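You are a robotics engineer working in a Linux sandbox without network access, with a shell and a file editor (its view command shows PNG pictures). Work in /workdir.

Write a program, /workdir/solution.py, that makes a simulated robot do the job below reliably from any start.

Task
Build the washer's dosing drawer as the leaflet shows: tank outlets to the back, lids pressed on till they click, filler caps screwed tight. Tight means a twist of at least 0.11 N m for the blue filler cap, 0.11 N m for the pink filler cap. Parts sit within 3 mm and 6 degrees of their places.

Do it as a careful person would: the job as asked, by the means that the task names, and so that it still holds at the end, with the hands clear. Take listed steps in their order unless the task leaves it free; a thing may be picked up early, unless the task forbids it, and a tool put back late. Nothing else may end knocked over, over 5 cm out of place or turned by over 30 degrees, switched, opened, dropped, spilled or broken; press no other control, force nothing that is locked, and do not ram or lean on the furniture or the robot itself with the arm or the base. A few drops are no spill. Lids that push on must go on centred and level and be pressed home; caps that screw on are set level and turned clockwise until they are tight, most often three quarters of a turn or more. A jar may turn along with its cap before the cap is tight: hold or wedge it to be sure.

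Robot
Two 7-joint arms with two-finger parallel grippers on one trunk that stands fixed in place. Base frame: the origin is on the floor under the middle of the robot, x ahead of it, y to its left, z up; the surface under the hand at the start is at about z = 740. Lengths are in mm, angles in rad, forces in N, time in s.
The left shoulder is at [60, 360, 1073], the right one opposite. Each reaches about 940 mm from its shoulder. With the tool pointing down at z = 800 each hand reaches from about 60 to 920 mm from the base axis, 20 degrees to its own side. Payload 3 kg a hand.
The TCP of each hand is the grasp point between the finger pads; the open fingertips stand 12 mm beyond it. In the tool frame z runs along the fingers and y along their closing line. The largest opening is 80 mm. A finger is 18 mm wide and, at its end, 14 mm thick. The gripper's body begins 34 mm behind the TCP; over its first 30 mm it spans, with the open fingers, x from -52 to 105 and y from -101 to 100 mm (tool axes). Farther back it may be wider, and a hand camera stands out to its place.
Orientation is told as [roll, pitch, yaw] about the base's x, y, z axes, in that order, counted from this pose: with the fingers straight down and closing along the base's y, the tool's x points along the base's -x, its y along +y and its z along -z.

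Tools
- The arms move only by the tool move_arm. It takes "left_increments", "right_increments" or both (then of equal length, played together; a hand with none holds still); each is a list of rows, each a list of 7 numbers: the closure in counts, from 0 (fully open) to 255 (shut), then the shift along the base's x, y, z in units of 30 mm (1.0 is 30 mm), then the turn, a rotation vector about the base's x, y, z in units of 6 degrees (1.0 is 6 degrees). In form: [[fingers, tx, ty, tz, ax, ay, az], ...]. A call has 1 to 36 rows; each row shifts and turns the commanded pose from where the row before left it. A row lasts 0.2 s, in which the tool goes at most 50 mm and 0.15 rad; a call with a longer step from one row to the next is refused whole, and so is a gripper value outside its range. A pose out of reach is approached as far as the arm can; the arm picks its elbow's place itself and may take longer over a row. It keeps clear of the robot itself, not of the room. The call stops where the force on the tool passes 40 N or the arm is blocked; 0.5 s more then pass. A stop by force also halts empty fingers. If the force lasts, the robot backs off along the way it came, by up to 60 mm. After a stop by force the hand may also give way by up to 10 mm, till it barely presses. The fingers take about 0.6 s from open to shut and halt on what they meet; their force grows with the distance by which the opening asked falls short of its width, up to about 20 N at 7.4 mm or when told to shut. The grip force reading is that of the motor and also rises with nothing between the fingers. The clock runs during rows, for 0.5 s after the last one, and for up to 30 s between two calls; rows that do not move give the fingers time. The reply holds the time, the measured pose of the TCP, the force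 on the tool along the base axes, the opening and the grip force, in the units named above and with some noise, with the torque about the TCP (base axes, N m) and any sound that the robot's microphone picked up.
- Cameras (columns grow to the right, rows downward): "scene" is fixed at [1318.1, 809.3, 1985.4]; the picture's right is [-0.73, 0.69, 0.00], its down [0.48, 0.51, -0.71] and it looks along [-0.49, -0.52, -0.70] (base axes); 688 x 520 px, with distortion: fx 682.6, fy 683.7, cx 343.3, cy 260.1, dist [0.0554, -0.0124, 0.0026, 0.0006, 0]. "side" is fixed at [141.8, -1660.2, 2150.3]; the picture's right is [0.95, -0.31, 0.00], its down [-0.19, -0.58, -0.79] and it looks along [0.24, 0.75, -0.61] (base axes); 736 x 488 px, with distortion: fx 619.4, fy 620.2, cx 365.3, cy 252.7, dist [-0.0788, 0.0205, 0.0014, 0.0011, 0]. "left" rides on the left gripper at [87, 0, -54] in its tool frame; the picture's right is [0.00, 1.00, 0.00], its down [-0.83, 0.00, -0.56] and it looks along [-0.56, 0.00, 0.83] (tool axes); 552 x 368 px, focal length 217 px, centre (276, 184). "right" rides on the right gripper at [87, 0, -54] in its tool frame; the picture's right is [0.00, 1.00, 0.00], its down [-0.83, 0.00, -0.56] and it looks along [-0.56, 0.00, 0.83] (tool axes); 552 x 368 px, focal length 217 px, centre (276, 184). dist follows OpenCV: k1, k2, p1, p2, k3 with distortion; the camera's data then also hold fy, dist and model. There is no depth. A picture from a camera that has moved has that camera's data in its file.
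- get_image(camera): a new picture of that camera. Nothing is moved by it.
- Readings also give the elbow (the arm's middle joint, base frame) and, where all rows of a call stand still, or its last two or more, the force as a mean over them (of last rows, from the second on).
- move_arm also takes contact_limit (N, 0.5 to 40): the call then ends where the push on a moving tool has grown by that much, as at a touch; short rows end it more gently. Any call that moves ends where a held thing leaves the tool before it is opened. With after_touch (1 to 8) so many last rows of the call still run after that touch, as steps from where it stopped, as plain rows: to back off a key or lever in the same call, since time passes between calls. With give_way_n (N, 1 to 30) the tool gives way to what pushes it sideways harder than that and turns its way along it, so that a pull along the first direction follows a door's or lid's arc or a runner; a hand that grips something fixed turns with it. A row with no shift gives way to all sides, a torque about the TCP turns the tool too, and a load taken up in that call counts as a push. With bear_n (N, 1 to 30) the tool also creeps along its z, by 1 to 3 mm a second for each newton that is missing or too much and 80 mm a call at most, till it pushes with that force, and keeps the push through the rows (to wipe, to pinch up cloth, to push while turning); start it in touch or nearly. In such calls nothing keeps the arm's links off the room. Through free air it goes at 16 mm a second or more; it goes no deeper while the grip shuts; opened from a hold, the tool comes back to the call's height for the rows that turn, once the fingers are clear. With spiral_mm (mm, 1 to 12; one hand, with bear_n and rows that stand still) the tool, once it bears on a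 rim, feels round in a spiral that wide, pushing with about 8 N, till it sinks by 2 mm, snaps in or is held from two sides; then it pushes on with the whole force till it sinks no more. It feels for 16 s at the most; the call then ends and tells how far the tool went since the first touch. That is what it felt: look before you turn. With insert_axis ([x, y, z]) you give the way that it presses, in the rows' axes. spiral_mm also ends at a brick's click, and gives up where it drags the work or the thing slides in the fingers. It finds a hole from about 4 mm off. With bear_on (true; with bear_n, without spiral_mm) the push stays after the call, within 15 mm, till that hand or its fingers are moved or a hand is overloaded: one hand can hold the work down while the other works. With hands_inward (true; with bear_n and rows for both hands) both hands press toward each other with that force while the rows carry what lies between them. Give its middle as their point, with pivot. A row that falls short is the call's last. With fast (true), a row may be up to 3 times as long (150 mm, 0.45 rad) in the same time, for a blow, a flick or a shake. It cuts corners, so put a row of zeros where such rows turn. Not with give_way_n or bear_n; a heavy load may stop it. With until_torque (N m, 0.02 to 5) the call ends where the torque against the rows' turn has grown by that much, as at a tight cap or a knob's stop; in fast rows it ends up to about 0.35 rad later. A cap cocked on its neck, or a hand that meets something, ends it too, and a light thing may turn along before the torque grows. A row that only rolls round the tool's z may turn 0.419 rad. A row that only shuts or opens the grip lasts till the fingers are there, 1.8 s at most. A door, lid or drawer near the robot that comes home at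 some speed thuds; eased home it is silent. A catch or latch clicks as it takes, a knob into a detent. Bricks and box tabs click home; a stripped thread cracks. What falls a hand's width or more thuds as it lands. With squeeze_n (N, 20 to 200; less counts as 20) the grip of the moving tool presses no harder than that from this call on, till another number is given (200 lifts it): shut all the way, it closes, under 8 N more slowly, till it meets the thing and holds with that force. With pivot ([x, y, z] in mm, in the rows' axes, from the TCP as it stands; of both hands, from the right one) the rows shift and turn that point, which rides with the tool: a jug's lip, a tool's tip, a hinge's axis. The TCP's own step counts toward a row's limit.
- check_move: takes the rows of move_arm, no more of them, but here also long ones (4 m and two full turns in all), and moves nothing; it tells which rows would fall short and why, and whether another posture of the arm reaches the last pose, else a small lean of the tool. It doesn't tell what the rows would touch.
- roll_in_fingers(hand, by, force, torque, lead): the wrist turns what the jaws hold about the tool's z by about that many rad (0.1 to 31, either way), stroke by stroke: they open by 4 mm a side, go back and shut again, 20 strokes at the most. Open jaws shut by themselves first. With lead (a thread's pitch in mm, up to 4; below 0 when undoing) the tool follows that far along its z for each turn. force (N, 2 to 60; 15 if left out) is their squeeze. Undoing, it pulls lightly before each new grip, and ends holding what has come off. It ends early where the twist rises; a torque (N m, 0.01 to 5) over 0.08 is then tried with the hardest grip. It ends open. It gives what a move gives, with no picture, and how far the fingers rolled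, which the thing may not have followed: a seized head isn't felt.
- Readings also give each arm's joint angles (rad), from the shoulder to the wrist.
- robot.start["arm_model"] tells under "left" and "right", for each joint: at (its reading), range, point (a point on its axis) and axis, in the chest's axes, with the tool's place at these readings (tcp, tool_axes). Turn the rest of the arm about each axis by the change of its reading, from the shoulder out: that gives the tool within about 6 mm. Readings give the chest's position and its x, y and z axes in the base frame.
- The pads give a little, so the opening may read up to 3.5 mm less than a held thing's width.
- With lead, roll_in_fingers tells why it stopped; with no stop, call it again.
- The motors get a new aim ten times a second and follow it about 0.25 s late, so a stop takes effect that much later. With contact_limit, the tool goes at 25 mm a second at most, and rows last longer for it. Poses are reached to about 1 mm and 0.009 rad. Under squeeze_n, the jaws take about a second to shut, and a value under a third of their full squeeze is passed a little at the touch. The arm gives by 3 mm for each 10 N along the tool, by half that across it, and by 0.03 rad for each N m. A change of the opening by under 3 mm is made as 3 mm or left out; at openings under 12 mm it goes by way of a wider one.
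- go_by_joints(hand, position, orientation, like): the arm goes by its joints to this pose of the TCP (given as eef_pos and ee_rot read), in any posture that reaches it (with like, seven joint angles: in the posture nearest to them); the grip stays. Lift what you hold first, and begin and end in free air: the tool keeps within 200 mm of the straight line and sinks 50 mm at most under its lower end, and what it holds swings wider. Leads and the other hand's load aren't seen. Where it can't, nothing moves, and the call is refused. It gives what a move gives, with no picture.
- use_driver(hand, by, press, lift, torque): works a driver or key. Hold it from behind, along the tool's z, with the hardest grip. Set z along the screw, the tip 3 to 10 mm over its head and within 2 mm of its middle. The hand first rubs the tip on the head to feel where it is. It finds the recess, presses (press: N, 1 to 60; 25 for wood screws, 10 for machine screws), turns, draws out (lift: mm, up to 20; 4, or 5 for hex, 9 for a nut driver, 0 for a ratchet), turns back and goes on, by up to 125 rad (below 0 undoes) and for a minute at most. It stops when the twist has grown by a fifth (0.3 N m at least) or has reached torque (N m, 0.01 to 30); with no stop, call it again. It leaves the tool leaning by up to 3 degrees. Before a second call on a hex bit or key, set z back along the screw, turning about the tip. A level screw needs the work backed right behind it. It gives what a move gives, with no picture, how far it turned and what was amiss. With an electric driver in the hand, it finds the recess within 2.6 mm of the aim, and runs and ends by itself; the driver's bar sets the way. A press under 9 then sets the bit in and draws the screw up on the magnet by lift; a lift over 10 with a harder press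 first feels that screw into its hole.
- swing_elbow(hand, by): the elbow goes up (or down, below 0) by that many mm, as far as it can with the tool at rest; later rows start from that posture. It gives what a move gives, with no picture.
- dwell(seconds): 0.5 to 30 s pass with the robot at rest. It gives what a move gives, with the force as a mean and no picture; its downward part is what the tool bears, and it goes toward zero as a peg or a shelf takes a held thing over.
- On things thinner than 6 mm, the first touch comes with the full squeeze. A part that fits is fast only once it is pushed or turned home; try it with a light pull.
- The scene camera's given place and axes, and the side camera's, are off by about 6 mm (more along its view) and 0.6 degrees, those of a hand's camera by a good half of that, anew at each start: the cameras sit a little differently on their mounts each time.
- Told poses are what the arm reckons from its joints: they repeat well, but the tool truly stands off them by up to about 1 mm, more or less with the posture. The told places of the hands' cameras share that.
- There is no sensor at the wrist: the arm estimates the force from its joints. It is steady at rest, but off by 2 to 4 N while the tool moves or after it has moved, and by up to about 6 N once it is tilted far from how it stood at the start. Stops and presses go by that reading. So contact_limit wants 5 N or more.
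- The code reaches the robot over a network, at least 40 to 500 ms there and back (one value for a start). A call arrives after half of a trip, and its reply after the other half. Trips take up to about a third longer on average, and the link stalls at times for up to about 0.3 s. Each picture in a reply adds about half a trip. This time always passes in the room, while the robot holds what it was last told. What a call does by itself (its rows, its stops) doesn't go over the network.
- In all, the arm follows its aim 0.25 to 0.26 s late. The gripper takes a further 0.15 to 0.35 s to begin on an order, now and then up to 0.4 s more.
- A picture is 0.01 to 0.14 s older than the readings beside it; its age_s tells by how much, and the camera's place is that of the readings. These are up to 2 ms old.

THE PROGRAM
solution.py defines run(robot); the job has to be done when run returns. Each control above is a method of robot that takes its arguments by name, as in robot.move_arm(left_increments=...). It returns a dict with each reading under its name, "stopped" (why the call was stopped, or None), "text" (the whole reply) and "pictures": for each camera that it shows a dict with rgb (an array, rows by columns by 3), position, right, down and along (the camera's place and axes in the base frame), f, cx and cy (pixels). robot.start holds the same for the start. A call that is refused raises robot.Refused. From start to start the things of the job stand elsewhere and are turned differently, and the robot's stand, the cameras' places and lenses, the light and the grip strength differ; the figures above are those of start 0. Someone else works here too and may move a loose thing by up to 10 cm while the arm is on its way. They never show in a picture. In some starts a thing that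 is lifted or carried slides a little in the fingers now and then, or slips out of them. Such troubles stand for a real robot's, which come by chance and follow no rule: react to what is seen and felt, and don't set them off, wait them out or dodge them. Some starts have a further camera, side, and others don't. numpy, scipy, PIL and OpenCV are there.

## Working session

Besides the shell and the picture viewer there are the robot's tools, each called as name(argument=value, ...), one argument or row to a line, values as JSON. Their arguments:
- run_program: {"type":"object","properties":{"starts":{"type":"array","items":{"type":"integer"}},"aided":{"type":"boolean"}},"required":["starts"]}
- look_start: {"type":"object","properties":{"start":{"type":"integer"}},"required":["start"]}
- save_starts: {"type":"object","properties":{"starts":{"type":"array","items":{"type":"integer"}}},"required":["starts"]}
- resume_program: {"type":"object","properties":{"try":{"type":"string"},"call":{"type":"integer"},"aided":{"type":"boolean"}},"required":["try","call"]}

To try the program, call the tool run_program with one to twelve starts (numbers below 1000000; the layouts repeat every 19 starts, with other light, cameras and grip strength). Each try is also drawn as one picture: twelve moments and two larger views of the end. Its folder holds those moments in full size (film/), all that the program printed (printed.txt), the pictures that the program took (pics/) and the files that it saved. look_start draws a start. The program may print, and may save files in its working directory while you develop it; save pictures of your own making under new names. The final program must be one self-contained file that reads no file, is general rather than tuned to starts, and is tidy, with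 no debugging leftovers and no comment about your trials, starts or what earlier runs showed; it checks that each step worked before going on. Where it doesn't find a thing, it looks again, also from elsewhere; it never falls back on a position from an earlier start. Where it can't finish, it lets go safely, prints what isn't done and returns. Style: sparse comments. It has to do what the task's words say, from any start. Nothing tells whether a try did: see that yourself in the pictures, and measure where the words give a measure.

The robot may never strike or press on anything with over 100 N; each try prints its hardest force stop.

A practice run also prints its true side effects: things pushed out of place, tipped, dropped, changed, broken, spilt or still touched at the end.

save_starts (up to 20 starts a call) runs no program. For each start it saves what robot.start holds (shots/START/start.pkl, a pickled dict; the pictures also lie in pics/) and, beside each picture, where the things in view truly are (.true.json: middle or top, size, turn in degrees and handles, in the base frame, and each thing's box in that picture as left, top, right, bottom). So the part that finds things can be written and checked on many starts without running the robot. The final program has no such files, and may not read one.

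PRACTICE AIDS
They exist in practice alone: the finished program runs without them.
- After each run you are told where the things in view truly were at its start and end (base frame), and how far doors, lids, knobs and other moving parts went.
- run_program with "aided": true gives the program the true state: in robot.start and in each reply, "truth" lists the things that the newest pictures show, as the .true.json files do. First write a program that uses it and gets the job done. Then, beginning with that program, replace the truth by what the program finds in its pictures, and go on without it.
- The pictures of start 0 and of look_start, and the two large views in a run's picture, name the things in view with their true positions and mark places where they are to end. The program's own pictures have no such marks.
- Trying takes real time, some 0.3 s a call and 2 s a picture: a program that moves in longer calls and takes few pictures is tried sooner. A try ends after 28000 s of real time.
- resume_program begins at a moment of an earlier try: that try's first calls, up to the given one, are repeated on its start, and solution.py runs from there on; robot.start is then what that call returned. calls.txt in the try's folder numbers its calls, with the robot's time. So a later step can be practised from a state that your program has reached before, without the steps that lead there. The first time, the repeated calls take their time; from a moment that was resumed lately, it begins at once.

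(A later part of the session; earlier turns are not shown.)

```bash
    def choose_grip(self, part, holds, penalty):
        """The grip with the best room and reach, or None; penalty(hand, hold) rates what comes after."""
        others = self.things(*self.members(part))
        options = []
        for tip in (0, 7, -7, 11, -11, 15, -15, 20, -20)[:9 if tilt(part.pose) < 1 else 1]:
            if options and tip > 0:
                break
            for hand, (cost, hold, width) in itertools.product(self.hands, holds):
                pose = self.tipped(part, hold, tip) @ hold
                need = width + 2 * hold[2, 3] * np.sin(np.radians(abs(tip)))
                if tilt(pose) < 56 and need < 73 and hand.reaches(pose) and hand.reaches(backed(pose, 60)):
                    cost += tilt(pose) / 10 + max(0, hand.stretch(pose) - 685) / 8 + abs(hand.yaw(pose) + 20 * hand.sign) / 90
                    cost += max(0, -hand.sign * pose[1, 3]) / 60
                    cost += sum(6 * (close(old, pose, 15, 25) or close(old @ frame(yaw=180), pose, 15, 25)) for old in part.blocked)
                    options.append((cost, hand, pose, hold, width, need))
        best, least = None, 60
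        for cost, hand, pose, hold, width, need in sorted(options, key=lambda option: option[0]):
            if cost > least:
                break
            cost += penalty(hand, hold)
            for spare in (14, 7):
                if cost + (14 - spare) / 5 < least:
                    gap = min(room(pose, need + spare, others), gap_between(PALM, pose, self.whole(part), part.pose) + 4)
                    sunk = max(self.floor(pose) - shape.bottom(pose) for shape, _ in hand_shapes(pose, need + spare))
                    total = cost + (14 - spare) / 5 + max(0, 7 - gap) + 4 * max(0, 1 - gap) + 5 * max(0, sunk)
                    if total < least:
                        best, least = Grip(hand, inv(part.pose) @ pose, hold, width, min(80, need + spare)), total
        return best

    def pick(self, part, choose):
        """Lines a hand up over the part by sight and takes it; choose() gives the grip."""
        for _ in range(6):
            grip, before = choose(), part.pose
            if not grip:
                raise Trouble(f'the {part.name} cannot be gripped where it is')
            hand, others = grip.hand, self.things(*self.members(part))
            hover = backed(before @ grip.at, 50)
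            while room(hover, 80, others) < 6:
                hover = backed(hover, 8)
            hand.jaws(80)
            self.travel(hand, hover)
            if not self.find(part, [hand.look()], around(before, 115), 1.5):
                raise Trouble(f'the {part.name} is not where it was')
            if close(before, part.pose, 4, 4):
                break
        else:
            raise Trouble(f'the {part.name} does not keep still')
        target = part.pose @ grip.at
        hand.jaws(grip.opening)
        hand.go(backed(target, 32))
        if not hand.feel(target, 8, 5) and not close(hand.pose, target, 3, 5):
            hand.feel(target, 8, 3)
        if not close(hand.pose, target, 3, 5):
            part.blocked.append(target)
            raise Trouble(f'the hand met something beside the {part.name}')
        self.grasp(part, grip, target)
        return hand

    def grasp(self, part, grip, target):
        hand = grip.hand
        hand.jaws(0)
        if not max(1.5, grip.width - 4) < hand.opening < grip.width + 2.5:
            part.blocked.append(target)
            raise Trouble(f'the {part.name} is not properly between the fingers')
        hand.load, hand.width = part, hand.opening
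        hand.hold = hand.seen_hold = grip.hold @ twist(untwist(inv(target) @ hand.pose) * (1, 0, 1, 0, 1, 0))
        if part is not self.tub:
            hand.seen_hold = self.in_hand(hand, [hand.look()], 0.5)[0]

    def take(self, part, goals):
        """Picks the part up so that it can be set down upright, best at one of the goals."""
        holds = list(self.leaned(self.handles(part), (0, -7, 7, -14, 14, -22, 22)))

        def choose():
            return self.choose_grip(part, holds, lambda hand, hold: 0 if any(hand.reaches(g @ hold) for g in goals) else 12)

        if tilt(part.pose) > 30 and not choose():
            return self.take_up_fallen(part)
        return self.pick(part, choose)

    def take_up_fallen(self, part):
        """One hand takes the fallen part and holds it out for the other to grip in the right way."""
        spares = [(flip @ grip, width) for flip in part.flips for grip, width in part.spare_grips]
        holds = list(self.leaned(spares, (0, -15, 15)))
        self.pick(part, lambda: self.choose_grip(part, holds, lambda hand, hold: self.handover(part, hand, hold)[0]))
        giver = next(hand for hand in self.hands if hand.load)
        _, grip, meeting, flip = self.handover(part, giver, giver.hold)
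        if not grip:
            raise Trouble(f'the {part.name} cannot be handed over')
        taker = grip.hand
        giver.hold, giver.seen_hold = flip @ giver.hold, flip @ giver.seen_hold
        self.travel(giver, at_height(giver.goal, meeting[2, 3]))
        giver.go(meeting @ giver.hold, stride=28)
        self.follow_slide(giver, [giver.look()])
        taker.jaws(grip.opening)
        over = giver.pose @ inv(giver.hold) @ grip.hold
        taker.go(over @ frame(z=130), over @ frame(z=40))
        pose = fit(part.shape, giver.pose @ inv(giver.hold), [taker.look()], (1.5, 1.5, 1.5, 1, 1, 1),
                   hand_shapes(giver.pose, giver.opening)[:1])
        target = pose @ grip.hold
        taker.go(target @ frame(z=28))
        if not taker.feel(target, 8, 4) and not close(taker.pose, target, 3, 5):
            raise Trouble(f'the hands met beside the {part.name}')
        self.grasp(part, grip, target)
        giver.load = None
        giver.jaws(giver.opening + 12)
        giver.go(giver.goal @ frame(z=40), giver.goal @ frame(z=110), stride=20)
        self.park(giver)
        taker.go(frame(*taker.goal[:3, 3], taker.yaw(taker.goal)))
        return taker

    def handover(self, part, giver, hold):
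        """(Cost, the other hand's grip, the part's pose as they meet, which end is up)."""
        taker = self.other(giver)
        flip = min(part.flips, key=lambda flip: (flip @ hold)[2, 3])
        hold = flip @ hold
        pieces = hand_shapes(hold, min(80, part.shape.radius * 2 + 12, 72))
        for cost, grip, width in sorted(self.leaned(part.grips, (0, -15, 15, -30, 30, -45, 45)), key=lambda o: o[0]):
            half = np.degrees(np.arccos(np.clip(hold[:3, 2] @ grip[:3, 2], -1, 1))) / 2
            wanted = [frame(yaw=-90 * hand.sign, pitch=-half) for hand in (giver, taker)]
            meeting = frame(600, 0, 950)
            meeting[:3, :3] = Rotation.align_vectors([wanted[0][:3, 2], wanted[1][:3, 2], wanted[0][:3, 0]],
                                                     [hold[:3, 2], grip[:3, 2], hold[:3, 0]], [1, 1, 0.01])[0].as_matrix()
            if giver.reaches(meeting @ hold) and taker.reaches(meeting @ grip) and room(grip, width + 14, pieces) > 4:
                return cost / 2, Grip(taker, grip, grip, width, width + 14), meeting, flip
        return np.inf, None, None, flip

    def in_hand(self, hand, views, play):
        """The hold as the pictures show it, if the part may have slid so much, and how well that fits."""
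        part, others = hand.load, self.things(hand.load)
        axes = np.abs(hand.hold[:3, :3])
        slack = np.r_[axes @ (2.5 * play, 0.5, 2.5 * play), axes @ (0.5, 3 * play, 0.7)]
        pose = fit(part.shape, hand.pose @ inv(hand.seen_hold), views, slack, others)
        return inv(pose) @ hand.pose, edge_match(part.shape, pose, views, others)

    def follow_slide(self, hand, views):
        hold, merit = max((self.in_hand(hand, views, play) for play in (1, 2)), key=lambda result: result[1])
        if merit > self.in_hand(hand, views, 0.1)[1] + 0.17:
            hand.hold = hand.hold @ inv(hand.seen_hold) @ hold
            hand.seen_hold = hold

    # ------------------------------------------------------------ letting go

    @staticmethod
    def let_go(hand, spare=9):
        hand.load = None
        hand.jaws(hand.opening + spare)
        hand.go(backed(hand.goal, 35))

    def put_down(self, hand):
        """Sets the held part on a free spot of a tray."""
        part, others = hand.load, self.things(hand.load)
        if part is not self.tub:
            rest = np.eye(4) if tilt(hand.hold) < 50 else inv(hand.hold)
            rest = frame(*-rest[:2, 3], TRAY - part.shape.bottom(rest) - TABLE) @ rest
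            steps = range(-90, 91, 30)
            spots = [tray @ frame(x, y, 0, yaw) @ rest for tray in self.trays.values()
                     for x, y, yaw in itertools.product(steps, steps, range(0, 360, 90))]
            spot = max((spot for spot in spots if hand.reaches(spot @ hand.hold)), key=lambda spot: min(
                [gap_between(part.shape, spot, *other) for other in others]
                + [room(spot @ hand.hold, hand.opening + 10, others), 16]) - norm(spot[:2, 3] - (600, 0)) / 50)
            self.travel(hand, raised(spot @ hand.hold, 20))
        hand.feel(raised(hand.goal, -26), 8, 3)
        self.let_go(hand)

    def regroup(self):
        """Leaves both hands empty and clear of everything."""
        for hand in sorted(self.hands, key=lambda hand: hand.load is not None):
            hand.goal = hand.pose
            if hand.load:
                self.put_down(hand)
            elif not self.parked(hand, hand.pose):
                hand.jaws(max(hand.opening + 6 * (hand.closure > 250), 80 * (1 - hand.closure / 255)))
                hand.move(hand.goal @ frame(z=45), stride=15)
            self.park(hand)
            hand.jaws(80)

    # ------------------------------------------------------------ the steps

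    def tub_spot(self):
        """Between the trays, front towards the robot, and near enough for both hands."""
        x, y = np.mean([tray[:2, 3] for tray in self.trays.values()], axis=0)
        for nearer in range(50, 110, 5):
            spot = frame(x - nearer, y, TABLE, -90)
            if all(hand.stretch(spot @ frame(-61 * hand.sign, 36, 60)) < 675 for hand in self.hands):
                break
        return spot

    def set_tub(self, tub):
        spot = self.tub_spot()
        if not close(tub.pose, spot, 25, 12) or tilt(tub.pose) > 1:
            hand = self.take(tub, [spot])
            lift = 14 if norm(hand.hold[:2, 3]) < 40 else 0.5
            over = frame(*spot[:3, 3], heading(tub.pose)) @ hand.hold
            hand.go(raised(hand.goal, lift), raised(over, lift), stride=15)
            end = spot @ hand.hold
            if hand.reaches(end):
                turn = hand.yaw(end) - hand.yaw(over)
                shares = np.linspace(1, 0, int(abs(turn) / 7.5) + 2)
                hand.go(*[raised(spot @ frame(yaw=-turn * share) @ hand.hold, lift) for share in shares])
            hand.feel(raised(hand.goal, -lift), 8, 2)
            self.let_go(hand, 14)
            tub.pose = frame(*tub.pose[:2, 3], TABLE, heading(tub.pose))
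            self.find_tub([self.look_at(hand, tub.pose[:3, 3] + (0, 0, 20), 210, heading(hand.goal))])
            if not close(tub.pose, spot, 25, 12):
                raise Trouble('the tub does not yet stand between the trays')

    def sight(self, hand, part):
        """From one picture, renews the hold on the part and gives the pose of its place."""
        views = [hand.look()]
        self.find_tub(views)
        others = self.things(part.parent)
        base = fit(part.parent.shape, part.parent.pose, views, ON_TABLE, others)
        self.follow_slide(hand, views)
        return base @ part.seat

    def place(self, hand, part):
        """Carries the held part over its place, lines it up by sight and lowers it in."""
        others = self.things(part)
        drop = 32 if part in self.floats else 0
        way = part.entry - drop
        ends = [end for end in (raised(goal, drop) @ hand.hold for goal in self.goals(part)) if hand.reaches(end)]
        if not ends:
            self.tub.done = close(self.tub.pose, self.tub_spot(), 25, 12)
            raise Trouble(f'the place of the {part.name} is out of reach')
        end = max(ends, key=lambda end: min(room(end, hand.opening + 6, others), 3) - abs(hand.yaw(end) + 30 * hand.sign) / 200)
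        if room(end, hand.opening, others) < -3:
            raise Trouble(f'the {part.name} needs another grip')
        seat = self.seat(part)
        spin = inv(seat) @ end @ inv(hand.hold)
        for probe in (0, 2, -2, 0, 4, -4):
            for _ in range(4):
                self.travel(hand, raised(seat @ spin @ hand.hold, way + 10))
                seat = self.sight(hand, part)
                if close(hand.goal, raised(seat @ spin @ hand.hold, way + 10), 2.5, 2):
                    break
            end = seat @ spin @ hand.hold
            end[:2, 3] += probe * frame(yaw=heading(end))[:2, 0]
            hand.go(raised(end, way + 6))
            hand.go(raised(end, way + 3))
            for force in (8, 12):
                hand.feel(raised(end, 0 if drop else -6), force, 3)
                if hand.pose[2, 3] - end[2, 3] < max(7, 0.4 * way):
                    return
            hand.go(at_height(hand.goal, end[2, 3] + way + 10))
        raise Trouble(f'the {part.name} does not go in')

    def press(self, hand, lid):
        """Presses the lid home with a fingertip on either side of its neck; tells whether it clicked."""
        tops = [self.seat(lid) @ frame(z=25.6, yaw=yaw) for yaw in (90, -90)]
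        top = min(tops, key=lambda top: abs(hand.yaw(top) - hand.yaw(hand.goal)))
        hand.jaws(30)
        self.travel(hand, raised(top, 12))
        for force in (22, 32):
            hand.feel(raised(top, -16), force, 2)
            hand.go(raised(top, 12))
            if 'snap' in hand.heard or 'click' in hand.heard:
                return True
        return False

    def steady(self, hand, lid):
        """Sets closed fingertips on the lid, leaning well away, so that the drawer cannot turn."""
        outward = np.sign(lid.in_tub[0, 3])
        poses = [self.seat(lid) @ frame(17 * outward, y, 28.6, 90 + 90 * outward, pitch) for pitch in (-48, -40) for y in (-45, 45)]
        others = self.things(*self.members(self.tub))
        pose = max(poses, key=lambda pose: min(room(pose, 0, others), 10) + 100 * hand.reaches(pose))
        hand.jaws(0)
        hand.go(at_height(hand.goal, 1000), pose @ frame(z=100), raised(pose, 10))
        if hand.feel(raised(pose, -8), 6, 2):
            raise Trouble(f'the fingers did not meet the {lid.name}')
        hand.move(raised(hand.goal, -6))

    def screw(self, hand, cap):
        """Turns the cap clockwise till it is tight, while the other hand steadies the drawer."""
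        helper = self.other(hand)
        target = frame(*cap.pose[:3, 3], hand.free_yaw(cap.pose) + 45) @ frame(z=16.5)
        hand.jaws(44)
        self.travel(hand, raised(target, 30))
        self.steady(helper, self.lids[cap is self.caps[0]])
        hand.go(raised(target, 15))
        hand.feel(target, 8, 3)
        for _ in range(2):
            cap.turned += hand.roll(by=12, force=20, torque=0.3, lead=3)
            tight = 'torque' in (hand.stopped or '')
            if tight:
                break
        cocked = tight and cap.turned < 4
        if cocked:
            hand.roll(by=-cap.turned - 3, force=20, lead=-3)
            cap.turned = 0.0
        hand.jaws(44)
        hand.go(raised(hand.goal, 35))
        helper.goal = helper.pose
        helper.go(raised(helper.goal, 15), raised(helper.goal, 15) @ frame(z=100))
        self.park(helper)
        if cocked or not tight:
            raise Trouble(f'the {cap.name} is not tight')

    def check(self, hand, part, *limits):
        """Looks, if need be from more sides, whether the part really sits in its place."""
        top = carry(self.seat(part), np.array([0, 0, part.shape.height]))
        for yaw in (hand.yaw(hand.goal), -80 * hand.sign, 40 * hand.sign):
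            views = [self.look_at(hand, top, 150 + part.shape.radius / 2, yaw)]
            if self.find(self.tub, views, around(self.tub.pose, 115), 2) and self.sits(part, views, *limits):
                return
        part.seated = part.done = False
        raise Trouble(f'the {part.name} does not sit in its place')

    def mount(self, part):
        """Puts the part in, unless it lies there already, and makes it fast."""
        seat = self.seat(part)
        step = untwist(inv(seat) @ part.most_like(part.pose, seat))
        hand = self.hands[part.sign < 0]
        loose = part in self.lids and part.turned < 0
        if loose or norm(step[:2]) > 2.5 or norm(step[3:]) > 4 or abs(step[2]) > (8 if part in self.caps else 3):
            hand = self.take(part, self.goals(part))
            hand.heard = ''
            self.place(hand, part)
            self.let_go(hand, 5 if part in self.floats + self.tubes else 9)
        if part in self.caps:
            self.screw(hand, part)
        part.seated = True
        if part in self.lids and not self.press(hand, part):
            self.check(hand, part, 1.4, 1.2)
        else:
            self.check(hand, part)

    def persist(self, step, *arguments):
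        for attempt in range(4):
            try:
                if attempt:
                    self.regroup()
                return step(*arguments)
            except self.setbacks as setback:
                print(f'Setback: {setback}.')
        raise Trouble('the bench could not be made out')

    def build(self):
        middle = [self.persist(self.survey, hand) for hand in self.hands]
        self.find(self.tub, middle, (*WORKSPACE[:2], -300, 300))
        setbacks = dict.fromkeys(self.parts, 0)
        shaken = inspected = False
        while not inspected:
            part = next((part for part in self.parts if not part.done), None)
            try:
                if shaken:
                    self.regroup()
                if part is None:
                    self.inspect()
                    inspected = True
                    continue
                if shaken or part.pose is None:
                    self.search(part)
                shaken = False
                (self.mount if part.parent else self.set_tub)(part)
                part.done = True
            except self.setbacks as setback:
                print(f'Setback: {setback}.')
                shaken = True
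                setbacks[part or self.tub] += 1
                if setbacks[part or self.tub] > 6:
                    raise Trouble('too many setbacks') from setback

    def inspect(self):
        for part in (self.flap, *self.caps):
            self.check(self.hands[0], part)
        self.regroup()


def run(robot):
    job = Job(robot)
    try:
        job.build()
    except job.setbacks as setback:
        print(f'Stopping: {setback}.')
        for hand in job.hands * 2:
            try:
                job.regroup()
            except job.setbacks:
                hand.load = None
        print('Not done:', ', '.join(part.name for part in job.parts if not part.done) or 'the last check')
E
```

```text
(no output)
```

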